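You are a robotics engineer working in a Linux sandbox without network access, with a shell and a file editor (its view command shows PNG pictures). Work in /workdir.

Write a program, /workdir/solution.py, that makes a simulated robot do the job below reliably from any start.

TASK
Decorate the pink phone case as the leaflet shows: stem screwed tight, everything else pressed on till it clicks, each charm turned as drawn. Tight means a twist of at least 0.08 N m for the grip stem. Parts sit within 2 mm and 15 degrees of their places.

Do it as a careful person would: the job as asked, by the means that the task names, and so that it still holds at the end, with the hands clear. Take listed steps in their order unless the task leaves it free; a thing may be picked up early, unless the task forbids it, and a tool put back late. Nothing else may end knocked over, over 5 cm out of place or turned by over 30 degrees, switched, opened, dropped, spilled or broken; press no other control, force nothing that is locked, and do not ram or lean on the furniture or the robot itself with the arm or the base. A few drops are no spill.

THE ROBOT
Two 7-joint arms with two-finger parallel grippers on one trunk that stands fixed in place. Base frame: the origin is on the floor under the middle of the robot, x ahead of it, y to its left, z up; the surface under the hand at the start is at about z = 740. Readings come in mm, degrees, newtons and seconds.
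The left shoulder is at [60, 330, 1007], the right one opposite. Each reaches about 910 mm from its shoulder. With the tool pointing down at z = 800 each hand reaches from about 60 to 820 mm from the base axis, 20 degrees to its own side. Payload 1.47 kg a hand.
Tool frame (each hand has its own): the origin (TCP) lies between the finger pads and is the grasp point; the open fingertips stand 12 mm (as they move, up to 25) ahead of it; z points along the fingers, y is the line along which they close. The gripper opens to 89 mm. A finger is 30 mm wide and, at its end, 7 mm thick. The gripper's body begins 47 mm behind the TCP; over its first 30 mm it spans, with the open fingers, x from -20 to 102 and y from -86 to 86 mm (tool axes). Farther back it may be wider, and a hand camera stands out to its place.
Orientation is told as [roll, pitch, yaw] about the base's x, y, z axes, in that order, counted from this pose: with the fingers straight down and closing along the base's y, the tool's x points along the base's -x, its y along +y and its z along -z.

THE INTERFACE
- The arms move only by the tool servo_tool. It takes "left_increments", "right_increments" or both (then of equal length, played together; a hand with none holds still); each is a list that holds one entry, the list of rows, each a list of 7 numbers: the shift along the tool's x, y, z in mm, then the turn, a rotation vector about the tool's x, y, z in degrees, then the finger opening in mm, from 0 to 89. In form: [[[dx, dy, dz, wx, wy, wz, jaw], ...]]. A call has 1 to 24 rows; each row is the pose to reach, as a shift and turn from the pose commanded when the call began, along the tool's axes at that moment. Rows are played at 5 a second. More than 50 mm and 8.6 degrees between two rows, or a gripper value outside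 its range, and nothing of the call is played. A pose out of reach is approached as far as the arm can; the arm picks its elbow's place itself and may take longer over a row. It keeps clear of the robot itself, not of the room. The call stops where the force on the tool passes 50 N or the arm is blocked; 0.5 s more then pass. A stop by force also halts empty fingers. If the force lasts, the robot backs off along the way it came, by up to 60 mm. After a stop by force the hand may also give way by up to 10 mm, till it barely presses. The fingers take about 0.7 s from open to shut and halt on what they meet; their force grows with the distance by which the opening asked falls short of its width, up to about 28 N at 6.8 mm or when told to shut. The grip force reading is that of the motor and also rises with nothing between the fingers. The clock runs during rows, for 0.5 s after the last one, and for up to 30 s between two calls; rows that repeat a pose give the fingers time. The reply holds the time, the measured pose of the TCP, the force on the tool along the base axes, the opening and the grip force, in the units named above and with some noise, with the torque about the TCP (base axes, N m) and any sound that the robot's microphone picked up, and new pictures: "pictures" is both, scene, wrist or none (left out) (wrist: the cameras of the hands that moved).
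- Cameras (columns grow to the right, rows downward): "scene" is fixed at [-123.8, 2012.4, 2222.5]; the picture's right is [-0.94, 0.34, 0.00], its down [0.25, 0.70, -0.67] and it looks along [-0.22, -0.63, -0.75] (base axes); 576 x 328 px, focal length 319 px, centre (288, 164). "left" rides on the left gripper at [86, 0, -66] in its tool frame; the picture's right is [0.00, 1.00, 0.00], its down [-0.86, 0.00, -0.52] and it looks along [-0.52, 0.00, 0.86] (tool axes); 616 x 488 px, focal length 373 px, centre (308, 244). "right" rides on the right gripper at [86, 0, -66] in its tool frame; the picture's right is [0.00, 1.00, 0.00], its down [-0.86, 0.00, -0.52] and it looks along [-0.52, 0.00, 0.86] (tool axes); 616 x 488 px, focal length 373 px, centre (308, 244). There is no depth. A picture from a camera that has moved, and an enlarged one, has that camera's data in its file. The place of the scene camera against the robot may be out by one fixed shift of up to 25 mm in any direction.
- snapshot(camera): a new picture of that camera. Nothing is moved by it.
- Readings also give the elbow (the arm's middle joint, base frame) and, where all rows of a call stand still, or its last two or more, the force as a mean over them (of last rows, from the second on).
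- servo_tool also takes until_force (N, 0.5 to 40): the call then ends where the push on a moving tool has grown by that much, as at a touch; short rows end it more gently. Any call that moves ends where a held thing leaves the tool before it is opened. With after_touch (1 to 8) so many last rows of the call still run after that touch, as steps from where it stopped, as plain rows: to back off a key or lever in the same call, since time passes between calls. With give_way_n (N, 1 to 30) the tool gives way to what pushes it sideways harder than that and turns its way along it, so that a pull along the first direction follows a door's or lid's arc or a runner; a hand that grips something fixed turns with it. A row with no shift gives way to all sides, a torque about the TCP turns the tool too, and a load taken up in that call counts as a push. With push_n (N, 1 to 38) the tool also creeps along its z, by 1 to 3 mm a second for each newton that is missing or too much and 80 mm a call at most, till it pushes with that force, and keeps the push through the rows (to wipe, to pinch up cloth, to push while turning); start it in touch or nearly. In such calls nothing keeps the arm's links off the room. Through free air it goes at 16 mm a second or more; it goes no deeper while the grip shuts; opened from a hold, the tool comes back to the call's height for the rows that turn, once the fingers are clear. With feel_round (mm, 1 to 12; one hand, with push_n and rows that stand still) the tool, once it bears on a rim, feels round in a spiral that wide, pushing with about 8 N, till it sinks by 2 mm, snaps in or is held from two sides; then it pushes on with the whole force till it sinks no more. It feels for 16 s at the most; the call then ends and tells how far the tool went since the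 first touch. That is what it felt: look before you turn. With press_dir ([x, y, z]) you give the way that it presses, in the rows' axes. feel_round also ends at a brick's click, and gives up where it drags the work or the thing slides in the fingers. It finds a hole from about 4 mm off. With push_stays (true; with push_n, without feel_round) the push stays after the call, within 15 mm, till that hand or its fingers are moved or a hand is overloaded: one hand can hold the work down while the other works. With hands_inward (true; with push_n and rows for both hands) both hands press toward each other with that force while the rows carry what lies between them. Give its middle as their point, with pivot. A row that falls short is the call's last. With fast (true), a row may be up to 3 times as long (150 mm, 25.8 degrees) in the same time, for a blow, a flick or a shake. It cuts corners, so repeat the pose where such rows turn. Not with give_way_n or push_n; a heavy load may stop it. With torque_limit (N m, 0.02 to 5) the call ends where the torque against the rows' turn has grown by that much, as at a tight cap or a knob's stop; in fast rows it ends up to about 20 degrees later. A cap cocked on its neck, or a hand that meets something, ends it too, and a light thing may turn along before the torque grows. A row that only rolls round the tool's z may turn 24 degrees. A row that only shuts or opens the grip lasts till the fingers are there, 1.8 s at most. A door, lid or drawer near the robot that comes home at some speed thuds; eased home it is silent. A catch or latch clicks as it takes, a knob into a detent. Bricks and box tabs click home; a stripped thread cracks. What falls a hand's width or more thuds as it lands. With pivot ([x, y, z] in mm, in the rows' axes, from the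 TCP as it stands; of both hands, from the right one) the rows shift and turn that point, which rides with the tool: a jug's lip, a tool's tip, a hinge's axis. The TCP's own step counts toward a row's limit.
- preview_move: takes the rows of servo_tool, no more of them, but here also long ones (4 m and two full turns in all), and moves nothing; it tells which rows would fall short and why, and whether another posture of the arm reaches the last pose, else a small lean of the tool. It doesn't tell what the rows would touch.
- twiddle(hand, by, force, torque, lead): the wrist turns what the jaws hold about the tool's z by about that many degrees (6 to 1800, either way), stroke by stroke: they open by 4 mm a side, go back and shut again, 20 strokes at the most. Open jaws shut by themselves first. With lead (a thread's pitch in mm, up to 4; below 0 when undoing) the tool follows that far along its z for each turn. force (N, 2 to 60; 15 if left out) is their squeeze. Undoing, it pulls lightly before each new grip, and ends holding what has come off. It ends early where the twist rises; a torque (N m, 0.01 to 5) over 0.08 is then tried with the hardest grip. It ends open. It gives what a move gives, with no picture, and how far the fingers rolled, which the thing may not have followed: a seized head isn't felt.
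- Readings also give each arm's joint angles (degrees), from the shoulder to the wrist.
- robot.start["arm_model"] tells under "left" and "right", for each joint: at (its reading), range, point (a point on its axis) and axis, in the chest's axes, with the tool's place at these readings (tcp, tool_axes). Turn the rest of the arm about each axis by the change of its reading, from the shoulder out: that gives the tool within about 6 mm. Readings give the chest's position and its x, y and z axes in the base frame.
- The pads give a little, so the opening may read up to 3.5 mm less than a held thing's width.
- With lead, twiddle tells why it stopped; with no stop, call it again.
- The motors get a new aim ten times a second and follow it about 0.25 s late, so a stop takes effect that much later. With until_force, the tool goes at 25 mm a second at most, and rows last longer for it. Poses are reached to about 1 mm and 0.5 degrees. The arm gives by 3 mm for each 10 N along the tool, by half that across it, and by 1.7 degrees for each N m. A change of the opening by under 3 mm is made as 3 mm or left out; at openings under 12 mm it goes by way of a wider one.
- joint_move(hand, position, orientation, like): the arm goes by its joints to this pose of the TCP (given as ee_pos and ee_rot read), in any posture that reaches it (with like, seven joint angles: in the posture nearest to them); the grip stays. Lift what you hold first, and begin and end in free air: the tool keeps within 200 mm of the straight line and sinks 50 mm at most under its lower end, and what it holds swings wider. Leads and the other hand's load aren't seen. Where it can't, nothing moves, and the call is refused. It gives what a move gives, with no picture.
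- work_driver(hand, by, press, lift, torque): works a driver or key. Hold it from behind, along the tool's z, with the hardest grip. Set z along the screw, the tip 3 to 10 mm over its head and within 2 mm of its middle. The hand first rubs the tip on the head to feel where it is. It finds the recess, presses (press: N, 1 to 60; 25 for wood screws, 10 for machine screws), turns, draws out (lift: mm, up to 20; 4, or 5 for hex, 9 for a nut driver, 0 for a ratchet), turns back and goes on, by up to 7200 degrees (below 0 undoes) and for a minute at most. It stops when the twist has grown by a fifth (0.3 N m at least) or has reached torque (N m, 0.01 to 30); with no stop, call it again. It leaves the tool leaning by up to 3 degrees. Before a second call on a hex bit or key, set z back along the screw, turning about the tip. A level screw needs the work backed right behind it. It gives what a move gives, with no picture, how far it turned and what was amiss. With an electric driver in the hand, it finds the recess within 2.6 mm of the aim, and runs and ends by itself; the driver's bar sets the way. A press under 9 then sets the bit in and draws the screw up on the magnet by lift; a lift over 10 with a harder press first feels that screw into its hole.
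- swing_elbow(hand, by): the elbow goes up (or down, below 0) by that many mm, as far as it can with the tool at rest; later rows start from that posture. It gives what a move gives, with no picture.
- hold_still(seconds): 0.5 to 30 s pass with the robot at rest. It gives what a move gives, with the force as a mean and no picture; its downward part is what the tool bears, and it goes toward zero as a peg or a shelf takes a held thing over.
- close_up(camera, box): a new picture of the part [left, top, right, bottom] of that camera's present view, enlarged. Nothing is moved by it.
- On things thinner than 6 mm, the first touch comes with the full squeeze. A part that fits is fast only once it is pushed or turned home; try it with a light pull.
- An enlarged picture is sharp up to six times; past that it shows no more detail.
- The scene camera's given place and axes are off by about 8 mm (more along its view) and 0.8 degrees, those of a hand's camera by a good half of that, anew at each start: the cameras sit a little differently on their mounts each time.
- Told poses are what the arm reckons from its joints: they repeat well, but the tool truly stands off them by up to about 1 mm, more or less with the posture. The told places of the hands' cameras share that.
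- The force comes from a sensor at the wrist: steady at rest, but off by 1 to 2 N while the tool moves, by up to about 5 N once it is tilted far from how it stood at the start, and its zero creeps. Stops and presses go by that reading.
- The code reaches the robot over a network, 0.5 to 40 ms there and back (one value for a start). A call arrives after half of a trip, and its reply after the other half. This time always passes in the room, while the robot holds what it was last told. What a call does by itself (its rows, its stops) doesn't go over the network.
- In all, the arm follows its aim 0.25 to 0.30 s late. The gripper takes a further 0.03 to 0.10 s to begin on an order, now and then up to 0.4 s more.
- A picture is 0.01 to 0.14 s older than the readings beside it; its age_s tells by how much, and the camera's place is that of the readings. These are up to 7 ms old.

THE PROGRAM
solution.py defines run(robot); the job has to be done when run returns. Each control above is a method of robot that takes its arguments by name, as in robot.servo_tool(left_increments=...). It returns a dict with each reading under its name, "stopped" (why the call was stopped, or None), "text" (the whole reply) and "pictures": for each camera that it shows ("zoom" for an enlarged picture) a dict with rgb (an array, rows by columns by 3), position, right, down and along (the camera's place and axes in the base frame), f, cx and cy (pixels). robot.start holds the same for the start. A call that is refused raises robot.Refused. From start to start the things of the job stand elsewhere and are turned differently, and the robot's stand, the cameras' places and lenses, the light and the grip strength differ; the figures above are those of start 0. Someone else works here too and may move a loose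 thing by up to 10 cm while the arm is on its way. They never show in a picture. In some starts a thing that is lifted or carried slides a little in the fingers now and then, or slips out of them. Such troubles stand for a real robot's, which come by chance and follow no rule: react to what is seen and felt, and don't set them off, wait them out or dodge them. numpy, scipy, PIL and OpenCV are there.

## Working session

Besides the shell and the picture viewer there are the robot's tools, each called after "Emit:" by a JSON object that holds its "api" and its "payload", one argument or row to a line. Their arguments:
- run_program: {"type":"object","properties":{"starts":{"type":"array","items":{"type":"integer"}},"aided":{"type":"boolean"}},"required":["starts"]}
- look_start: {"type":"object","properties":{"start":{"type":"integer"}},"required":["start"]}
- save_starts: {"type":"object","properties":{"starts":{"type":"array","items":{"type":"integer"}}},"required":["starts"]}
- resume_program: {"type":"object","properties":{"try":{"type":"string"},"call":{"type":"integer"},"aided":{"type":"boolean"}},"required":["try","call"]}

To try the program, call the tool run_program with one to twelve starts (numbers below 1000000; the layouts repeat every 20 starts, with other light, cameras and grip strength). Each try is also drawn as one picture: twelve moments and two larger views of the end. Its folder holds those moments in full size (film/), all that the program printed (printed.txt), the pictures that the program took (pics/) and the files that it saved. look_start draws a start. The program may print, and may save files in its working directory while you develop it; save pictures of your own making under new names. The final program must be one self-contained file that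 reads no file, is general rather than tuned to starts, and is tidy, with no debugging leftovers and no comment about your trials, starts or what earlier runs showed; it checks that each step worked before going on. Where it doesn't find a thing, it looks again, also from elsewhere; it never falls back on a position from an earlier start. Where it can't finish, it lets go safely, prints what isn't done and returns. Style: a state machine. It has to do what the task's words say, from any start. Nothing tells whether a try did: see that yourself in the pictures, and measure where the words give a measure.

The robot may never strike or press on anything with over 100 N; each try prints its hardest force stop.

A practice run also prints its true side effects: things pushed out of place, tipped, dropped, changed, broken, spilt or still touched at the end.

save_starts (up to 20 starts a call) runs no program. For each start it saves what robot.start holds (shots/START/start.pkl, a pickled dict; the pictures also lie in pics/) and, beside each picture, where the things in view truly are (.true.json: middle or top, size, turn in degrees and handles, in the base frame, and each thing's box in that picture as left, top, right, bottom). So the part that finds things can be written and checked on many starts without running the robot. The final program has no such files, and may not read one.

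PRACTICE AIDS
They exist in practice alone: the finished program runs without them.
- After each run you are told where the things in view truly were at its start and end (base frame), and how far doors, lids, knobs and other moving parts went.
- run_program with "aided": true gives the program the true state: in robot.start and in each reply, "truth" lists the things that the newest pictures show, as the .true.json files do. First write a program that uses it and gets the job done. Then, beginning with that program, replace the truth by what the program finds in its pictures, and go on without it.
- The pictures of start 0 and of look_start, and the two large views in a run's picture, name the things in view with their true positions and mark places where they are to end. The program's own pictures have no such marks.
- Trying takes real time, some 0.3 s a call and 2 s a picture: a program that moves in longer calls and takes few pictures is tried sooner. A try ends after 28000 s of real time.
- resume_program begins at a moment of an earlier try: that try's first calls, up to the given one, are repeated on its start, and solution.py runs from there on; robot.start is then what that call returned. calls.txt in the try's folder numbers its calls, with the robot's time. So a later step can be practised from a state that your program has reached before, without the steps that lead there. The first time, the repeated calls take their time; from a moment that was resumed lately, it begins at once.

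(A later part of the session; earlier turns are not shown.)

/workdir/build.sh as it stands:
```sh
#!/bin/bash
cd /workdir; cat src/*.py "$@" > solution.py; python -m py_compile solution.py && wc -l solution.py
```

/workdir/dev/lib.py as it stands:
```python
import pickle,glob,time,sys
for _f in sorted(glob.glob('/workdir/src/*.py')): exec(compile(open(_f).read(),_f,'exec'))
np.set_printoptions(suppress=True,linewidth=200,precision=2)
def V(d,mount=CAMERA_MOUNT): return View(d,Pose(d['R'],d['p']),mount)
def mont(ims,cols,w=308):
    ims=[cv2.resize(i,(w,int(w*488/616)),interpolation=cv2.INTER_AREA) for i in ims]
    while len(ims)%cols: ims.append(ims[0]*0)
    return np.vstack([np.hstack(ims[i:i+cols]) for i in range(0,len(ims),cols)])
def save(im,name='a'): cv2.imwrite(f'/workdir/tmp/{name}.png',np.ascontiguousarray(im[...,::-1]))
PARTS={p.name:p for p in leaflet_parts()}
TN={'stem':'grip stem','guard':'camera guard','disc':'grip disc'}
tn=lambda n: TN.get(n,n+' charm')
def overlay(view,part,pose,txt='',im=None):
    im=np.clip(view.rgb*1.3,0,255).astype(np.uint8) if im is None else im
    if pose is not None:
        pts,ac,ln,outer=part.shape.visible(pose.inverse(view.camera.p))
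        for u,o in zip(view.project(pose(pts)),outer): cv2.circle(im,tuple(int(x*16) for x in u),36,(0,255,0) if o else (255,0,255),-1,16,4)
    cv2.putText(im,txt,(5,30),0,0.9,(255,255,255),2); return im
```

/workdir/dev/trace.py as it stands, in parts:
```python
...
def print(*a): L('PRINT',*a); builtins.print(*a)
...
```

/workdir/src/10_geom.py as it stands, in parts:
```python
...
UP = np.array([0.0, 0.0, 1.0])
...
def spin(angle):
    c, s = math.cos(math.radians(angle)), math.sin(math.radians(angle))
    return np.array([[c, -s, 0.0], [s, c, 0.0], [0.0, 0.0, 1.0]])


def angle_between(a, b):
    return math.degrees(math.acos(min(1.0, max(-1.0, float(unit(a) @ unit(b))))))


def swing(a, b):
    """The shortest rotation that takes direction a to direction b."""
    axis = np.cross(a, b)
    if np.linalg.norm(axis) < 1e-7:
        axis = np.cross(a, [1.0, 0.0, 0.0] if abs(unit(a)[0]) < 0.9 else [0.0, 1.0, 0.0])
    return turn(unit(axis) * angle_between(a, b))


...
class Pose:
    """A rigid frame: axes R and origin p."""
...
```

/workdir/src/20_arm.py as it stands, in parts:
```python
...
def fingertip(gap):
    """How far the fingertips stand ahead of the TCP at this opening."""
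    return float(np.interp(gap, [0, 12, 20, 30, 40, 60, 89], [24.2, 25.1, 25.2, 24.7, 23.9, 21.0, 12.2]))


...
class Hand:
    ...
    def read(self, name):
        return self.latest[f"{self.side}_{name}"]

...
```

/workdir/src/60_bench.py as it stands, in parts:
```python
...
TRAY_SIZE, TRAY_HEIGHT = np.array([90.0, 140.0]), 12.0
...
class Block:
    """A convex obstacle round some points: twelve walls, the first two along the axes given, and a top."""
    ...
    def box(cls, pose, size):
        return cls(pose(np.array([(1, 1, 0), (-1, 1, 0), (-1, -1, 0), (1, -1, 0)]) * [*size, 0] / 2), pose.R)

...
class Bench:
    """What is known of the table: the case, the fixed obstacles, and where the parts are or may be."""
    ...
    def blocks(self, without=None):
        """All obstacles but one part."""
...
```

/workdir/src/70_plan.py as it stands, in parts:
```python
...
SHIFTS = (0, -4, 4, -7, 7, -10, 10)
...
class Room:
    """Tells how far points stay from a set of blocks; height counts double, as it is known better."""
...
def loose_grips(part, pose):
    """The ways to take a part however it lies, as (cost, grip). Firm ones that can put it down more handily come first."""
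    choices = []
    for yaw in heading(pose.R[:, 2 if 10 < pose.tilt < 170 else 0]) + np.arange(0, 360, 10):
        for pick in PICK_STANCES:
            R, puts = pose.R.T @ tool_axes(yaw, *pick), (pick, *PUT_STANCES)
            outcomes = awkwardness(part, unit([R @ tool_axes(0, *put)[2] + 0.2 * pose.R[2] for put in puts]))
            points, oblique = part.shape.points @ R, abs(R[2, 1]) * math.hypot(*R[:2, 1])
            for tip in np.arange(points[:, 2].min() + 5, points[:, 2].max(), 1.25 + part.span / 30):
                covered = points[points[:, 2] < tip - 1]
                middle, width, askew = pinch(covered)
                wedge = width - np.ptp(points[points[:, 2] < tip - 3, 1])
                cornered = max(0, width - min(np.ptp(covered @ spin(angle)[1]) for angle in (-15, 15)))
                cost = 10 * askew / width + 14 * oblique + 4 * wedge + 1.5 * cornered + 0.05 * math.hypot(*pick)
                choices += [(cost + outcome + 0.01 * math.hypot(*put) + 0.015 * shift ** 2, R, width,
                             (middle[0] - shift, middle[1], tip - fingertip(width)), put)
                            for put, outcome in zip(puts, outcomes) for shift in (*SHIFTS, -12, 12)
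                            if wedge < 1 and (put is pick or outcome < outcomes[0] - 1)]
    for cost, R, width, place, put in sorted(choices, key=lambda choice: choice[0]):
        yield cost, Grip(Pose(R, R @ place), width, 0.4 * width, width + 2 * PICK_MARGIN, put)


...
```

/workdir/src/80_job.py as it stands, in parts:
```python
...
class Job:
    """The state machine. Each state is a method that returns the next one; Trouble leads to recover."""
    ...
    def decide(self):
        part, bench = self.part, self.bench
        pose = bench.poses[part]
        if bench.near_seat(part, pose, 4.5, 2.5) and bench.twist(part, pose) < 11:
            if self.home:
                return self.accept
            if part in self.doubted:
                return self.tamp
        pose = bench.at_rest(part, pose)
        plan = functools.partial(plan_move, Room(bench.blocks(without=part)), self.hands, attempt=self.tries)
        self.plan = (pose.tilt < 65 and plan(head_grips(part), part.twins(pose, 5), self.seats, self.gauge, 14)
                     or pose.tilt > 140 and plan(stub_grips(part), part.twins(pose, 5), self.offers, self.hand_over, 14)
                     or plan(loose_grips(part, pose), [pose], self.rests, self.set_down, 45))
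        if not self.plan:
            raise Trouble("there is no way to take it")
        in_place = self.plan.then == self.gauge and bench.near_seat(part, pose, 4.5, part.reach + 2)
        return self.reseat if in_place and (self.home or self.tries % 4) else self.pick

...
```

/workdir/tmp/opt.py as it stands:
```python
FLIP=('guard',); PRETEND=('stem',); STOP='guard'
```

```bash
cd /workdir; grep -B3 "no longer" runs/038_start72/trace.txt | cut -c1-170; cat > tmp/mc.py <<'E'
exec(open('/workdir/dev/lib.py').read())
from scipy.spatial import ConvexHull
class Rb:
    start=pickle.load(open('/workdir/shots/0/start.pkl','rb')); Refused=ValueError
J=Job(Rb)
def stable(part):
    pts=part.shape.corners; com=part.shape.bulk.mean(0); h=ConvexHull(pts); out=[]
    for eq,sim in zip(h.equations,h.simplices):
        n=eq[:3]; q=com-(n@com+eq[3])*n; A=pts[sim].T
        w=np.linalg.lstsq(np.vstack([A,np.ones(3)]),np.r_[q,1],rcond=None)[0]
        if w.min()>-1e-6:
            t=angle_between(-n,UP); hh=-(n@com+eq[3])
            if not any(abs(t-a)<4 and abs(hh-b)<0.3 for a,b,_ in out): out.append((t,hh,swing(n,-UP)))
    return out
ST={p:stable(p) for p in J.parts}
rng=np.random.default_rng(int(sys.argv[1])); res={}
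for it in range(int(sys.argv[2])):
    cx,cy=[(488,20),(588,-30),(638,70),(538,70)][rng.integers(4)]
    case=Pose(spin(-90),[cx,cy,769]); B=J.bench=Bench(case,J.parts)
    B.trays=[Block.box(Pose(spin(-90),[cx,cy+s*175,752]),TRAY_SIZE) for s in(1,-1)]
    k=rng.integers(10); part=J.part=J.parts[k]; B.seated=J.parts[:k]
    t,hh,R=ST[part][rng.integers(len(ST[part]))]
    R=spin(rng.uniform(0,360))@R; c=part.shape.corners@R.T; kind=['jigwall','traywall','ledge','case'][rng.integers(4)]; s=rng.choice([-1,1]); gap=rng.uniform(0,3)
    ext=(-s*c[:,1]).max(); ext2=(s*c[:,1]).max()
    if kind=='jigwall': p=[cx+rng.uniform(-70,70),cy+s*(60+gap+ext),740]
    elif kind=='traywall': p=[cx+rng.uniform(-60,60),cy+s*(130-gap-ext2),740]
    elif kind=='ledge':
        p=[cx+rng.uniform(-70,70),cy+s*(40.5+gap+ext),756]
        if abs(p[1]+(R@part.shape.middle)[1]-cy)>58: continue
    else: p=[cx+rng.uniform(-75,75),cy+rng.uniform(-33,33),769]
    pose=Pose(R,np.array(p)-c[:,2].min()*UP)
    if kind=='case' and len(B.seated) and Room(B.blocks(without=part)[5:])(pose(part.shape.points))<0: continue
    B.poses={part:pose}; J.plan=None; J.tries=1; t0=time.time()
    try: J.decide()
    except Trouble: pass
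    res.setdefault(kind,[]).append(J.plan is None)
    if J.plan is None: print('NONE',it,part.name,'T%.0f'%t,kind,'gap %.1f'%gap,(pose.p-case.p).round(),'%.0fs'%(time.time()-t0),flush=True)
print({k:(sum(v),len(v)) for k,v in res.items()})
E
export OMP_NUM_THREADS=1 OPENBLAS_NUM_THREADS=1; (timeout 560 python tmp/mc.py 1 150 > tmp/mc1.txt &  timeout 560 python tmp/mc.py 2 150 > tmp/mc2.txt; wait); cat tmp/mc1.txt tmp/mc2.txt
```

```text
 132.0 == pick guard
 134.9    #83 r [359.    8.8 791.6] w192 E-35 F [-0.2  0.2  0.2] gap 66.5
 134.9  fit see_source [358.33   9.41 744.9 ] tilt 179.9 yaw 61.1 score -561 out 0.05 amiss 0.50 err [23.3 91.4  0.4] T180
 134.9 PRINT guard: it is no longer where it was
{'jigwall': (0, 41), 'case': (0, 14), 'ledge': (0, 20), 'traywall': (0, 46)}
NONE 36 triangle T0 traywall gap 2.0 [  28. -121.  -25.] 7s
NONE 112 triangle T90 jigwall gap 0.7 [ 55. -65. -24.] 6s
{'traywall': (1, 41), 'ledge': (0, 30), 'jigwall': (1, 41), 'case': (0, 12)}
```

```bash
cd /workdir; sed -e 's/k=rng.integers(10);/k=6;/' -e "s/\['jigwall','traywall','ledge','case'\]\[rng.integers(4)\]/['jigwall','traywall','ledge'][rng.integers(3)]/" tmp/mc.py > tmp/mc3.py; cat >> tmp/mc3.py <<'E'
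E
python - <<'E'
s=open('/workdir/tmp/mc3.py').read()
s=s.replace("    if J.plan is None: print(","""    if J.plan is None:
        for m in (2.5,1.5):
            PICK_MARGIN=m
            try: J.decide()
            except Trouble: pass
            PICK_MARGIN=4.0
            print('   margin',m,J.plan and (J.plan.then.__name__,J.plan.grip.stance,round(J.plan.grip.width,1)))
        J.plan=None
    if J.plan is None: print(""")
open('/workdir/tmp/mc3.py','w').write(s)
E
export OMP_NUM_THREADS=1 OPENBLAS_NUM_THREADS=1; (timeout 560 python tmp/mc3.py 1 100 > tmp/mc1.txt &  timeout 560 python tmp/mc3.py 2 100 > tmp/mc2.txt; wait); cat tmp/mc1.txt tmp/mc2.txt
```

```text
   margin 2.5 None
   margin 1.5 None
NONE 1 triangle T48 jigwall gap 1.6 [-66. -72. -25.] 15s
   margin 2.5 None
   margin 1.5 None
NONE 8 triangle T90 jigwall gap 0.8 [ 48.  65. -24.] 18s
   margin 2.5 None
   margin 1.5 None
NONE 34 triangle T0 ledge gap 1.1 [-17.  49.  -9.] 20s
   margin 2.5 None
   margin 1.5 ('set_down', (0, 45), np.float64(9.5))
NONE 40 triangle T90 ledge gap 1.8 [51. 53. -8.] 19s
   margin 2.5 ('set_down', (50, 0), np.float64(11.9))
   margin 1.5 ('set_down', (50, 0), np.float64(11.9))
NONE 51 triangle T48 traywall gap 0.6 [ -10. -122.  -25.] 15s
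   margin 2.5 None
   margin 1.5 None
NONE 59 triangle T0 ledge gap 0.2 [-47.  47.  -9.] 21s
   margin 2.5 None
   margin 1.5 None
NONE 63 triangle T0 jigwall gap 0.2 [-63.  67. -25.] 20s
   margin 2.5 ('set_down', (0, -10), np.float64(18.2))
   margin 1.5 ('set_down', (0, -10), np.float64(18.2))
NONE 80 triangle T0 ledge gap 0.8 [30. 49. -9.] 19s
   margin 2.5 None
   margin 1.5 None
NONE 87 triangle T90 jigwall gap 0.3 [-15. -70. -24.] 19s
   margin 2.5 None
   margin 1.5 None
NONE 97 triangle T0 traywall gap 0.9 [   4. -122.  -25.] 20s
{'jigwall': (4, 26), 'ledge': (4, 37), 'traywall': (2, 37)}
   margin 2.5 None
   margin 1.5 None
NONE 5 triangle T0 traywall gap 0.3 [-47. 123. -25.] 18s
   margin 2.5 None
   margin 1.5 ('set_down', (50, 0), np.float64(11.9))
NONE 9 triangle T48 jigwall gap 0.3 [-65. -68. -25.] 15s
   margin 2.5 None
   margin 1.5 None
NONE 42 triangle T0 jigwall gap 2.2 [-33.  68. -25.] 19s
   margin 2.5 ('set_down', (0, 10), np.float64(18.2))
   margin 1.5 ('set_down', (-15, 0), np.float64(17.7))
NONE 72 triangle T0 traywall gap 1.9 [ 18. 121. -25.] 20s
{'traywall': (2, 34), 'ledge': (0, 35), 'jigwall': (2, 31)}
```

```bash
cd /workdir; python - <<'E'
def sub(f,a,b):
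    s=open(f).read(); assert s.count(a)==1,(f,a,s.count(a)); open(f,'w').write(s.replace(a,b))
P='src/70_plan.py'
sub(P,'''                choices += [(cost + outcome + 0.01 * math.hypot(*put) + 0.015 * shift ** 2, R, width,
                             (middle[0] - shift, middle[1], tip - fingertip(width)), put)
                            for put, outcome in zip(puts, outcomes) for shift in (*SHIFTS, -12, 12)
''','''                choices += [(cost + outcome + 0.01 * math.hypot(*put) + 0.015 * shift ** 2 + 15 * (abs(shift) > 12), R, width,
                             (middle[0] - shift, middle[1], tip - fingertip(width)), put)
                            for put, outcome in zip(puts, outcomes) for shift in (*SHIFTS, -12, 12, -16, 16)
''')
sub('src/80_job.py','self.set_down, 45))','self.set_down, 55))')
E
sed -i 's/for m in (2.5,1.5):/for m in ():/' tmp/mc3.py
export OMP_NUM_THREADS=1 OPENBLAS_NUM_THREADS=1; (timeout 560 python tmp/mc3.py 1 100 > tmp/mc1.txt &  timeout 560 python tmp/mc3.py 2 100 > tmp/mc2.txt; wait); cat tmp/mc1.txt tmp/mc2.txt
```

```text
NONE 8 triangle T90 jigwall gap 0.8 [ 48.  65. -24.] 7s
NONE 59 triangle T0 ledge gap 0.2 [-47.  47.  -9.] 7s
NONE 63 triangle T0 jigwall gap 0.2 [-63.  67. -25.] 7s
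NONE 87 triangle T90 jigwall gap 0.3 [-15. -70. -24.] 8s
{'jigwall': (3, 26), 'ledge': (1, 37), 'traywall': (0, 37)}
{'traywall': (0, 34), 'ledge': (0, 35), 'jigwall': (0, 31)}
```

```bash
cd /workdir; cp -r src bak/src_039; echo "SEED=3; SKIP=(); SPEED=(50,130); TILT=12" > tmp/opt.py; ./build.sh dev/trace.py dev/scramble.py tmp/opt.py
```

```text
1720 solution.py
```

Emit:
{"api": "run_program", "payload": {
  "starts": [80,85,96,99],
  "aided": true
}}

```text
start 80: the program ran to its end; ended at 1401 s after 838 calls; force stops 0; side effects: none; picture: runs/039_start80/film.png
truly, at the start (base frame, mm): star charm middle [499.0, 120.0, 754.0], turned -70.0 degrees; round charm middle [548.0, 120.0, 754.0], turned -90.0 degrees; triangle charm middle [525.0, -231.0, 754.0], turned -115.0 degrees; square charm middle [448.0, 120.0, 754.0], turned -60.0 degrees; heart charm middle [460.0, -225.0, 758.0], turned -121.0 degrees; diamond charm middle [548.0, -180.0, 754.0], turned -120.0 degrees; hexagon charm middle [553.0, 157.0, 758.0], turned -30.0 degrees; camera guard middle [676.0, 164.0, 744.0], turned -61.0 degrees; grip stem middle [448.0, -180.0, 759.0], turned -90.0 degrees; grip disc middle [419.0, -109.0, 745.0], turned -169.0 degrees; pentagon charm middle [499.0, -180.0, 754.0], turned -65.0 degrees; charm case middle [488.0, -30.0, 762.0], turned -90.0 degrees; oval charm middle [473.0, 170.0, 754.0], turned -65.0 degrees; leaflet middle [793.0, -119.0, 873.0], turned -100.0 degrees
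truly, at the end (base frame, mm): star charm middle [554.0, -51.0, 771.0], turned -160.0 degrees; round charm middle [521.0, -50.0, 771.0], turned -166.0 degrees; triangle charm middle [453.0, -2.0, 771.0], turned 30.0 degrees; square charm middle [454.0, -54.0, 771.0], turned 179.0 degrees; heart charm middle [436.0, -29.0, 771.0], turned -91.0 degrees; diamond charm middle [418.0, -4.0, 771.0], turned 90.0 degrees; hexagon charm middle [418.0, -54.0, 771.0], turned -30.0 degrees; camera guard middle [534.0, -10.0, 770.0], turned -90.0 degrees; grip stem middle [483.0, -29.0, 776.0], turned -3.0 degrees; grip disc middle [483.0, -29.0, 787.0], turned -93.0 degrees; purple lead middle [388.0, 465.0, 742.0]; pentagon charm middle [499.0, -180.0, 754.0], turned -65.0 degrees; pocket power bank middle [623.0, 495.0, 771.0], turned -90.0 degrees; pocket power bank middle [623.0, 550.0, 771.0], turned -90.0 degrees; pocket power bank middle [623.0, 605.0, 771.0], turned -90.0 degrees
stem: DROPPED v90
guard: DROPPED v81
round: DROPPED v94
star: DROPPED v56
heart: DROPPED v90
square: DROPPED v84
triangle: DROPPED v80
hexagon: DROPPED v116
diamond: DROPPED v92
disc: DROPPED v95
The case is decorated.

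start 85: the program ran to its end; ended at 1317 s after 819 calls; force stops 0; side effects: none; picture: runs/039_start85/film.png
truly, at the start (base frame, mm): star charm middle [499.0, 220.0, 754.0], turned -70.0 degrees; round charm middle [537.0, 221.0, 758.0], turned 44.0 degrees; triangle charm middle [525.0, -131.0, 754.0], turned -115.0 degrees; square charm middle [457.0, 237.0, 758.0], turned 69.0 degrees; heart charm middle [470.0, -119.0, 758.0], turned -76.0 degrees; diamond charm middle [548.0, -80.0, 754.0], turned -120.0 degrees; hexagon charm middle [532.0, 259.0, 758.0], turned 5.0 degrees; camera guard middle [629.0, 263.0, 744.0], turned 121.0 degrees; grip stem middle [448.0, -80.0, 759.0], turned -90.0 degrees; grip disc middle [462.0, -13.0, 745.0], turned 1.0 degrees; oval charm middle [473.0, 270.0, 754.0], turned -65.0 degrees; pentagon charm middle [499.0, -80.0, 754.0], turned -65.0 degrees; charm case middle [488.0, 70.0, 762.0], turned -90.0 degrees; small purple plug middle [507.0, 541.0, 744.0], turned -90.0 degrees
truly, at the end (base frame, mm): star charm middle [552.0, 50.0, 771.0], turned 54.0 degrees; round charm middle [521.0, 49.0, 771.0], turned 53.0 degrees; triangle charm middle [465.0, -41.0, 744.0], turned -76.0 degrees; square charm middle [454.0, 45.0, 771.0], turned 89.0 degrees; heart charm middle [436.0, 70.0, 771.0], turned -91.0 degrees; diamond charm middle [548.0, -80.0, 754.0], turned -120.0 degrees; hexagon charm middle [532.0, 259.0, 758.0], turned 5.0 degrees; camera guard middle [534.0, 89.0, 770.0], turned 90.0 degrees; grip stem middle [483.0, 70.0, 776.0], turned 83.0 degrees; grip disc middle [462.0, -12.0, 745.0], turned 1.0 degrees; oval charm middle [473.0, 270.0, 754.0], turned -65.0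 degrees; purple lead middle [388.0, 565.0, 742.0]; small purple plug middle [507.0, 541.0, 744.0], turned -90.0 degrees; large purple plug middle [508.0, 589.0, 744.0], turned -90.0 degrees; pocket power bank middle [623.0, 595.0, 771.0], turned -90.0 degrees; charm case middle [487.0, 70.0, 762.0], turned -90.0 degrees
stem: DROPPED v71
guard: DROPPED v129
guard: it is no longer where it was
round: DROPPED v52
star: DROPPED v119
heart: DROPPED v93
square: DROPPED v62
triangle: DROPPED v101
triangle: it is nowhere to be seen
triangle: it is nowhere to be seen
triangle: it is nowhere to be seen
Not done: triangle, hexagon, diamond, disc

start 96: the program ran to its end; ended at 427 s after 254 calls; force stops 0; side effects: none; picture: runs/039_start96/film.png
truly, at the start (base frame, mm): star charm middle [599.0, 170.0, 754.0], turned -70.0 degrees; round charm middle [648.0, 170.0, 754.0], turned -90.0 degrees; triangle charm middle [625.0, -181.0, 754.0], turned -115.0 degrees; square charm middle [658.0, 233.0, 758.0], turned 164.0 degrees; heart charm middle [550.0, -190.0, 758.0], turned -117.0 degrees; diamond charm middle [648.0, -130.0, 754.0], turned -120.0 degrees; hexagon charm middle [623.0, 220.0, 754.0], turned -75.0 degrees; camera guard middle [442.0, 114.0, 744.0], turned 165.0 degrees; grip stem middle [548.0, -130.0, 759.0], turned -90.0 degrees; grip disc middle [536.0, -59.0, 745.0], turned 94.0 degrees; pentagon charm middle [599.0, -130.0, 754.0], turned -65.0 degrees; oval charm middle [573.0, 220.0, 754.0], turned -65.0 degrees; charm case middle [588.0, 20.0, 762.0], turned -90.0 degrees
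truly, at the end (base frame, mm): star charm middle [599.0, 170.0, 754.0], turned -70.0 degrees; round charm middle [625.0, 97.0, 746.0], turned 45.0 degrees; heart charm middle [550.0, -190.0, 758.0], turned -117.0 degrees; hexagon charm middle [623.0, 220.0, 754.0], turned -75.0 degrees; camera guard middle [635.0, 39.0, 770.0], turned 90.0 degrees; grip stem middle [584.0, 20.0, 776.0], turned 125.0 degrees; grip disc middle [485.0, -68.0, 745.0], turned 101.0 degrees; charm case middle [588.0, 20.0, 762.0], turned -89.0 degrees; leaflet middle [874.0, 52.0, 873.0], turned -96.0 degrees; pentagon charm middle [599.0, -130.0, 754.0], turned -65.0 degrees; oval charm middle [573.0, 220.0, 754.0], turned -65.0 degrees
stem: DROPPED v66
guard: DROPPED v73
round: DROPPED v50
round: there is no free way
round: there is no free way
round: there is no free way
round: there is no free way
round: there is no free way
round: there is no free way
round: there is no free way
round: the arm fell short
round: the arm fell short
round: the arm fell short
round: the arm fell short
parking: the arm fell short
Not done: round, star, heart, square, triangle, hexagon, diamond, disc

start 99: the program ran to its end; ended at 763 s after 390 calls; force stops 0; side effects: none; picture: runs/039_start99/film.png
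truly, at the start (base frame, mm): star charm middle [583.0, 230.0, 758.0], turned 11.0 degrees; round charm middle [698.0, 220.0, 754.0], turned -90.0 degrees; triangle charm middle [675.0, -131.0, 754.0], turned -115.0 degrees; square charm middle [645.0, 229.0, 758.0], turned 27.0 degrees; heart charm middle [615.0, -123.0, 758.0], turned -108.0 degrees; diamond charm middle [709.0, -120.0, 758.0], turned -20.0 degrees; hexagon charm middle [704.0, 260.0, 758.0], turned -108.0 degrees; camera guard middle [474.0, 240.0, 744.0], turned 66.0 degrees; grip stem middle [598.0, -80.0, 759.0], turned -90.0 degrees; grip disc middle [758.0, -8.0, 745.0], turned 175.0 degrees; oval charm middle [623.0, 270.0, 754.0], turned -65.0 degrees; charm case middle [638.0, 70.0, 762.0], turned -90.0 degrees; pentagon charm middle [649.0, -80.0, 754.0], turned -65.0 degrees
truly, at the end (base frame, mm): round charm middle [841.0, 172.0, 746.0], turned -57.0 degrees; hexagon charm middle [704.0, 260.0, 758.0], turned -108.0 degrees; camera guard middle [684.0, 90.0, 770.0], turned 90.0 degrees; grip stem middle [633.0, 70.0, 776.0], turned 1.0 degrees; grip disc middle [758.0, -8.0, 745.0], turned 175.0 degrees; purple lead middle [538.0, 565.0, 742.0]
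stem: DROPPED v102
stem: it is not in the fingers as it should be
stem: it is not in the fingers as it should be
stem: it is not in the fingers as it should be
guard: DROPPED v78
round: DROPPED v92
round: stopped in row 5 (left hand): the held thing left the tool; the commanded pose is now the measured one
round: there is no way to take it
round: there is no way to take it
round: there is no way to take it
round: there is no way to take it
round: there is no way to take it
round: there is no way to take it
round: there is no way to take it
round: there is no way to take it
round: there is no way to take it
round: there is no way to take it
Not done: round, star, heart, square, triangle, hexagon, diamond, disc
```

```bash
cd /workdir; python dev/sum.py 039 | grep -v "DROPPED" | cut -c1-260
```

```text
##### 039_start80

72.0 stem: T52 T125 r(set_,-120,127,-3) SET_DOWN
144.1 stem: T179 l(hand,90,180,0) HAND_OVER =>z776 y-2 T0
353.0 guard: T0 l(gaug,0,0,-0) =>z770 y-90 T0
420.4 round: T179 l(hand,90,180,0) HAND_OVER =>z771 y-166 T0
544.6 star: T26 l(set_,71,41,-0) SET_DOWN
609.4 star: T26 l(gaug,90,10,-0) =>z771 y-160 T0
688.2 heart: T30 l(gaug,0,0,7) =>z771 y-91 T0
779.9 square: T31 l(gaug,0,5,-7) =>z771 y179 T0
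876.5 triangle: T89 r(set_,-90,90,-0) SET_DOWN
933.0 triangle: T40 l(set_,-180,40,-13) SET_DOWN
968.3 triangle: T0 l(gaug,90,0,-7) =>z771 y30 T0
1033.7 hexagon: T30 r(set_,-87,26,11) SET_DOWN
1093.6 hexagon: T0 l(gaug,90,0,-0) =>z771 y-30 T0
1172.4 diamond: T90 l(set_,-145,90,-10) SET_DOWN
1221.4 diamond: T38 r(gaug,-36,5,-10) =>z771 y90 T0
1298.4 disc: T87 T179 r(hand,90,180,0) HAND_OVER =>z787 y-93 T0 FINISH !!The case is decorated.
##### 039_start85

73.5 stem: T125 l(set_,153,126,-3) SET_DOWN
127.1 stem: T179 l(hand,90,180,0) HAND_OVER =>z776 y84 T0
317.5 guard: T45 l(set_,-90,17,1) SET_DOWN
371.5 guard: T0 l(gaug,0,0,-0) !!it is no longer where it was RECOVER
397.5 guard: T0 l(gaug,0,0,-0) =>z770 y91 T0
480.1 round: T90 l(set_,-116,90,-4) SET_DOWN
539.2 round: T28 l(gaug,0,0,-7) =>z771 y53 T0
624.9 star: T79 T179 l(hand,45,180,-1) HAND_OVER =>z771 y54 T0
750.2 heart: T179 r(hand,-165,180,8) HAND_OVER =>z771 y-91 T0
873.3 square: T29 r(gaug,0,0,10) =>z771 y89 T0
955.1 triangle: T57 T127 T36 T78 T134 T59 !!it is nowhere to be seen RECOVER
1074.0 triangle: T133 T102 T87 T42 T77 T138 T90 !!it is nowhere to be seen RECOVER
1190.9 triangle: T134 T107 T123 T20 T78 T135 T54 !!it is nowhere to be seen RECOVER
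1314.1 triangle: FINISH !!triangle, hexagon, diamond, disc
##### 039_start96

67.8 stem: T2 r(set_,-120,15,-4) SET_DOWN
115.0 stem: T3 l(gaug,0,0,0) =>z776 y125 T0
256.0 guard: T56 T0 l(set_,90,0,0) SET_DOWN
305.8 guard: T0 l(gaug,0,0,-0) =>z770 y90 T0
372.1 round: !!there is no free way RECOVER
375.4 round: !!there is no free way RECOVER
378.6 round: !!there is no free way RECOVER
381.9 round: !!there is no free way RECOVER
385.2 round: !!there is no free way RECOVER
388.9 round: !!there is no free way RECOVER
392.2 round: !!there is no free way RECOVER
395.6 round: !!the arm fell short RECOVER
403.5 round: !!the arm fell short RECOVER
411.2 round: !!the arm fell short RECOVER
419.0 round: !!the arm fell short RECOVER
426.7 round: FINISH !!the arm fell short !!round, star, heart, square, triangle, hexagon, diamond, disc
##### 039_start99

69.3 stem: T126 T2 l(gaug,0,0,0) !!it is not in the fingers as it should be RECOVER !!it is not in the fingers as it should be RECOVER !!it is not in the fingers as it should be RECOVER PUT_ASIDE SET_DOWN
154.5 stem: T2 l(gaug,0,0,0) =>z776 y1 T0
317.1 guard: T0 l(gaug,0,0,-0) =>z770 y90 T0
387.4 round: T179 l(hand,90,180,8) !!stopped in row 5 (left hand): the held thing left the tool; the commanded pose is now the measured one RECOVER
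429.2 round: T1 !!there is no way to take it RECOVER
468.0 round: T2 !!there is no way to take it RECOVER
498.6 round: T1 !!there is no way to take it RECOVER
529.2 round: T2 !!there is no way to take it RECOVER
586.8 round: T2 !!there is no way to take it RECOVER
616.8 round: T2 !!there is no way to take it RECOVER
645.6 round: T2 !!there is no way to take it RECOVER
673.7 round: T2 !!there is no way to take it RECOVER
701.7 round: T1 !!there is no way to take it RECOVER
730.1 round: T2 !!there is no way to take it RECOVER
757.5 round: FINISH !!round, star, heart, square, triangle, hexagon, diamond, disc
```

```bash
cd /workdir && wc -l src/*.py && ls runs | tail -20
```

```text
   10 src/00_head.py
   75 src/10_geom.py
  237 src/20_arm.py
  104 src/30_case.py
  124 src/40_parts.py
  199 src/50_fit.py
  175 src/60_bench.py
  166 src/70_plan.py
  539 src/80_job.py
 1629 total
034_start72
034_start76
034_start79
035_start63
035_start64
035_start70
035_start72
036_start64
036_start70
036_start72
037_start64
037_start70
037_start72
038_start64
038_start70
038_start72
039_start80
039_start85
039_start96
039_start99
```

```bash
cd /workdir && cat src/00_head.py src/10_geom.py src/20_arm.py
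```

```text
import functools
import math
import re

import cv2
import numpy as np
from scipy.optimize import least_squares
from scipy.spatial.transform import Rotation


# ---------------------------------------------------------------- geometry

UP = np.array([0.0, 0.0, 1.0])
TOOL_DOWN = np.diag([-1.0, 1.0, -1.0])


def unit(v):
    v = np.asarray(v, float)
    return v / np.maximum(np.linalg.norm(v, axis=-1, keepdims=True), 1e-9)


def turn(vector):
    """The rotation by a rotation vector in degrees."""
    return cv2.Rodrigues(np.radians(np.asarray(vector, float)))[0]


def turn_of(R):
    return Rotation.from_matrix(R).as_rotvec(degrees=True)


def spin(angle):
    c, s = math.cos(math.radians(angle)), math.sin(math.radians(angle))
    return np.array([[c, -s, 0.0], [s, c, 0.0], [0.0, 0.0, 1.0]])


def angle_between(a, b):
    return math.degrees(math.acos(min(1.0, max(-1.0, float(unit(a) @ unit(b))))))


def swing(a, b):
    """The shortest rotation that takes direction a to direction b."""
    axis = np.cross(a, b)
    if np.linalg.norm(axis) < 1e-7:
        axis = np.cross(a, [1.0, 0.0, 0.0] if abs(unit(a)[0]) < 0.9 else [0.0, 1.0, 0.0])
    return turn(unit(axis) * angle_between(a, b))


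def heading(v):
    return math.degrees(math.atan2(v[1], v[0]))


def wrap(angle, period=360.0):
    return (angle + period / 2) % period - period / 2


def tool_axes(yaw, lean=0.0, roll=0.0):
    """Fingers down, turned by yaw; a positive lean raises the camera's side, and a roll one of the fingers."""
    return spin(yaw) @ TOOL_DOWN @ turn([roll, lean, 0])


class Pose:
    """A rigid frame: axes R and origin p."""

    def __init__(self, R, p):
        self.R, self.p = np.array(R, float), np.array(p, float)

    def __matmul__(self, other):
        return Pose(self.R @ other.R, self.R @ other.p + self.p)

    def __call__(self, points):
        return np.asarray(points, float) @ self.R.T + self.p

    @property
    def inverse(self):
        return Pose(self.R.T, -self.R.T @ self.p)

    @property
    def tilt(self):
        return angle_between(self.R[:, 2], UP)

    def shifted(self, shift):
        return Pose(self.R, self.p + shift)

    def raised(self, height):
        return Pose(self.R, self.p + height * UP)
# ---------------------------------------------------------------- hands and cameras

CAMERA_MOUNT = Pose(np.array([[0, 1, 0], [-0.85622, 0, -0.51661], [-0.51661, 0, 0.85622]]).T, [86.4, 0, -66.1])
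WIDE_OPEN = 89.0
UPPER_ARM, FOREARM, WRIST_OFFSET, WRIST = 297.0, 351.0, 76.0, 246.8
FOREARM_CRANK = math.radians(12.8)
ARM_LENGTH = 647.0


def fingertip(gap):
    """How far the fingertips stand ahead of the TCP at this opening."""
    return float(np.interp(gap, [0, 12, 20, 30, 40, 60, 89], [24.2, 25.1, 25.2, 24.7, 23.9, 21.0, 12.2]))


class Trouble(Exception):
    """A step did not work out; the state machine decides what comes next."""


class View:
    """A picture with the pose of the tool that carried its camera."""

    def __init__(self, picture, tool, mount, gains=(1.0, 1.0, 1.0)):
        self.rgb = np.ascontiguousarray(picture["rgb"])
        self.gains = np.array(gains, np.float32)
        self.f = float(picture["f"])
        self.centre = np.array([picture["cx"] - 0.5, picture["cy"] - 0.5])
        self.size = np.array(self.rgb.shape[1::-1])
        self.tool = tool
        self.camera = tool @ mount

    def project(self, points, camera=None):
        camera = camera or self.camera
        local = (np.asarray(points, float) - camera.p) @ camera.R
        return self.centre + self.f * local[..., :2] / np.maximum(local[..., 2:], 1.0)

    def rays(self, pixels):
        flat = (np.asarray(pixels, float) - self.centre) / self.f
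        return np.concatenate([flat, np.ones(flat.shape[:-1] + (1,))], -1) @ self.camera.R.T

    def on_level(self, pixels, z):
        rays = self.rays(pixels)
        return self.camera.p + rays * (z - self.camera.p[2]) / np.minimum(rays[..., 2:], -0.02)

    def scale(self, point):
        """Pixels per mm at this point."""
        return self.f / max((np.asarray(point) - self.camera.p) @ self.camera.R[:, 2], 1.0)

    def shows(self, pixels, margin=0):
        return np.all((pixels >= margin) & (pixels <= self.size - 1 - margin), axis=-1)

    def colours(self, blur):
        """The picture, white-balanced and smoothed, from 0 to about 1."""
        return cv2.GaussianBlur(self.rgb * self.gains / 255, (0, 0), blur)

    def sample(self, image, points):
        """The image's values at a grid of points in the room."""
        pixels = self.project(points).astype(np.float32)
        return cv2.remap(image, pixels[..., 0], pixels[..., 1], cv2.INTER_LINEAR, borderMode=cv2.BORDER_REPLICATE)


class Hand:
    """One arm with its gripper and camera."""

    def __init__(self, robot, side, latest, sounds):
        self.robot, self.side, self.latest, self.sounds = robot, side, latest, sounds
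        self.sign = 1 if side == "left" else -1
        self.shoulder = np.array(robot.start["chest position"]) + robot.start["arm_model"][side]["point"][0]
        self.lens = robot.start["pictures"][side]
        self.mount, self.gains, self.case = CAMERA_MOUNT, np.ones(3), None
        self.jaw, self.command, self.weight = WIDE_OPEN, self.pose, 1
        self.held, self.parked = None, False

    def read(self, name):
        return self.latest[f"{self.side}_{name}"]

    def note(self, reply):
        self.latest.update({"stopped": None, **reply})
        self.sounds.update(re.findall(r"\w+", " ".join(re.findall(r"heard:(.*)", reply["text"]))))
        return reply

    @property
    def pose(self):
        R = Rotation.from_euler("xyz", self.read("ee_rot"), degrees=True).as_matrix()
        return Pose(R @ TOOL_DOWN, self.read("ee_pos"))

    @property
    def force(self):
        return np.array(self.read("contact_force"))

    @property
    def gap(self):
        return float(self.read("finger_gap"))

    @property
    def holding(self):
        return self.held is not None and self.gap > 2.5

    def posture(self, pose):
        """With the elbow up: the distance from shoulder to wrist, how far the last joint is wound (0 to 360),
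        and the sine of the wrist's bend."""
        along = pose.R[:, 2]
        forearm = arm = pose.p - WRIST * along - self.shoulder
        ahead = arm - (arm @ along) * along
        for _ in range(2):
            span = arm - math.copysign(WRIST_OFFSET, forearm @ ahead) * unit(forearm - (forearm @ along) * along)
            length = math.sqrt(span @ span)
            droop = FOREARM_CRANK + math.acos(min(1.0, (length ** 2 + FOREARM ** 2 - UPPER_ARM ** 2) / (2 * length * FOREARM)))
            forearm = math.cos(droop) * span / length + math.sin(droop) * unit(span * span[2] - length ** 2 * UP)
        x, y, _ = forearm @ pose.R
        return length, heading([-x, -y]) % 360, math.copysign(math.hypot(x, y), forearm @ ahead)

    def winding(self, pose):
        return self.posture(pose)[1]

    def reaches(self, pose):
        length, winding, bend = self.posture(pose)
        return 200 < length < ARM_LENGTH - 5 and 22 < winding < 338 and bend > 0.2

    def play(self, rows, **options):
        """Plays rows of (shift, turn, opening) and returns the reply."""
        rows = [[float(x) for x in (*shift, *vector, jaw)] for shift, vector, jaw in rows]
        return self.note(self.robot.servo_tool(**{f"{self.side}_increments": [rows]}, pictures="none", **options))

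    def track(self, afresh=False):
        """Draws the estimate of the commanded pose toward the reading, which scatters round it."""
        miss = self.pose.p - self.command.p
        self.weight = 1 if afresh or np.linalg.norm(miss) > 2.5 else min(self.weight + 1, 4)
        self.command = Pose(turn(turn_of(self.pose.R @ self.command.R.T) / self.weight) @ self.command.R,
                            self.command.p + miss / self.weight)

    def path(self, start, goal, step):
        """Poses from start to goal that turn the way round that the last joint allows."""
        leans, yaws = [], []
        for pose in (start, goal):
            lean = swing(-UP, pose.R[:, 2])
            about = heading(pose.p - self.shoulder) + self.winding(pose)
            leans.append(turn_of(lean))
            yaws.append(about + wrap(heading(-(lean.T @ pose.R)[:, 0]) - about))
        angle = math.hypot(yaws[1] - yaws[0], np.linalg.norm(leans[1] - leans[0]))
        count = max(1, math.ceil(np.linalg.norm(goal.p - start.p) / step), math.ceil(angle / 7.5))
        return [Pose(turn(leans[0] + s * (leans[1] - leans[0])) @ tool_axes(yaws[0] + s * (yaws[1] - yaws[0])),
                     start.p + s * (goal.p - start.p)) for s in np.arange(1, count + 1) / count]

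    def follow(self, poses, **options):
        """Goes through the poses. Returns why it was stopped, or None."""
        for first in range(0, len(poses), 23):
            leg, back = poses[first:first + 23], self.command.inverse
            rows = [(back(pose.p), turn_of(back.R @ pose.R), self.jaw) for pose in leg]
            reply = self.play(rows + rows[-1:], **options)
            stopped = reply["stopped"] or ("out of reach" in reply["text"] and "the arm fell short")
            if stopped and "row's line" in stopped:
                way = unit(leg[-1].p - self.command.p)
                self.command = Pose(self.command.R, self.command.p + way * (way @ (self.pose.p - self.command.p)))
            else:
                self.command = leg[-1]
                if stopped or np.linalg.norm(self.force) < 4:
                    self.track(afresh=bool(stopped))
            if stopped:
                return stopped
        return None

    def move(self, goal, step=40.0, **options):
        return self.follow(self.path(self.command, goal, step), **options)

    def settle(self, goal, within=0.55):
        """Takes out what is left of the way to the goal."""
        for _ in range(3):
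            if np.linalg.norm(self.pose.p - goal.p) < within or self.move(goal):
                break

    def joint_move(self, pose, like):
        orientation = Rotation.from_matrix(pose.R @ TOOL_DOWN).as_euler("xyz", degrees=True)
        self.note(self.robot.joint_move(hand=self.side, position=pose.p.tolist(), orientation=orientation.tolist(), like=like))
        self.track(afresh=True)

    def relax(self):
        """Makes the tool's present pose the commanded one, which ends any push."""
        self.joint_move(self.pose, self.read("joint angles"))

    def straighten(self, pose):
        """Goes to a pose high in free air, with the elbow straight up."""
        bearing, winding = heading(pose.p - self.shoulder), self.winding(pose)
        self.joint_move(pose, [-self.sign * bearing, -15, 0, 120, 0, 75, self.sign * (winding - 180)])

    def touch(self, goal):
        """Goes slowly to the goal. Tells whether it met something on the way."""
        return "row's line" in (self.move(goal, 1.2, until_force=3) or "")

    def press(self, force):
        """Presses straight down; the aim leans toward the shoulder, as the arm gives outward under load."""
        way = 0.5 * unit((self.shoulder - self.pose.p) * [1, 1, 0]) - UP
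        if not self.move(self.command.shifted(min(force + 3, 30) * way), 1.47, until_force=force):
            self.relax()

    def push(self, force, turns=(0,) * 4, **options):
        """Keeps up a downward push while the tool turns by these angles about its z."""
        down = self.command.R.T @ -UP
        self.play([((0, 0, 0), (0, 0, angle), self.jaw) for angle in turns], push_n=force, press_dir=down.tolist(), **options)
        self.relax()

    def raise_elbow(self):
        """Keeps the elbow from swinging out into the room."""
        sideways = unit(np.cross(UP, self.pose([0, 0, -WRIST]) - self.shoulder))
        if abs(sideways @ (self.read("elbow") - self.shoulder)) > 65:
            self.note(self.robot.swing_elbow(hand=self.side, by=200))
            self.track()

    def set_jaw(self, jaw):
        self.jaw = jaw
        return self.play([((0, 0, 0), (0, 0, 0), jaw)] * 3)

    def let_go(self, margin):
        self.held = None
        self.set_jaw(min(self.gap + 2 * margin, WIDE_OPEN))

    def withdraw(self, distance=12.0, height=28.0):
        """Backs off along the fingers, then rises. Returns why it was stopped, or None."""
        return (self.move(self.command.shifted(-distance * self.command.R[:, 2]), distance / 4, until_force=5)
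                or self.move(self.command.raised(height), 10, until_force=8))

    def look(self):
        picture = self.note(self.robot.snapshot(camera=self.side))["pictures"][self.side]
        return View(picture, self.pose, self.mount, self.gains)

    def look_at(self, point, radius):
        """An enlarged picture of what lies within the radius of the point."""
        whole = View(self.lens, self.pose, self.mount)
        half = np.minimum(max(radius * whole.scale(point), 41) * whole.size / whole.size[1], whole.size / 2)
        centre = np.clip(whole.project(point), half, whole.size - half)
        box = [int(round(x)) for x in (*(centre - half), *(centre + half))]
        picture = self.note(self.robot.close_up(camera=self.side, box=box))["pictures"]["zoom"]
        return View(picture, self.pose, self.mount, self.gains)

    def viewpoint(self, point, R, distance, below=-6.0, right=0.0):
        """The tool pose with axes R whose camera sees the point so many degrees below and right of its axis."""
        ray = self.mount.R @ unit([math.tan(math.radians(right)), math.tan(math.radians(below)), 1])
        return Pose(R, point - R @ (self.mount.p + distance * ray))
```

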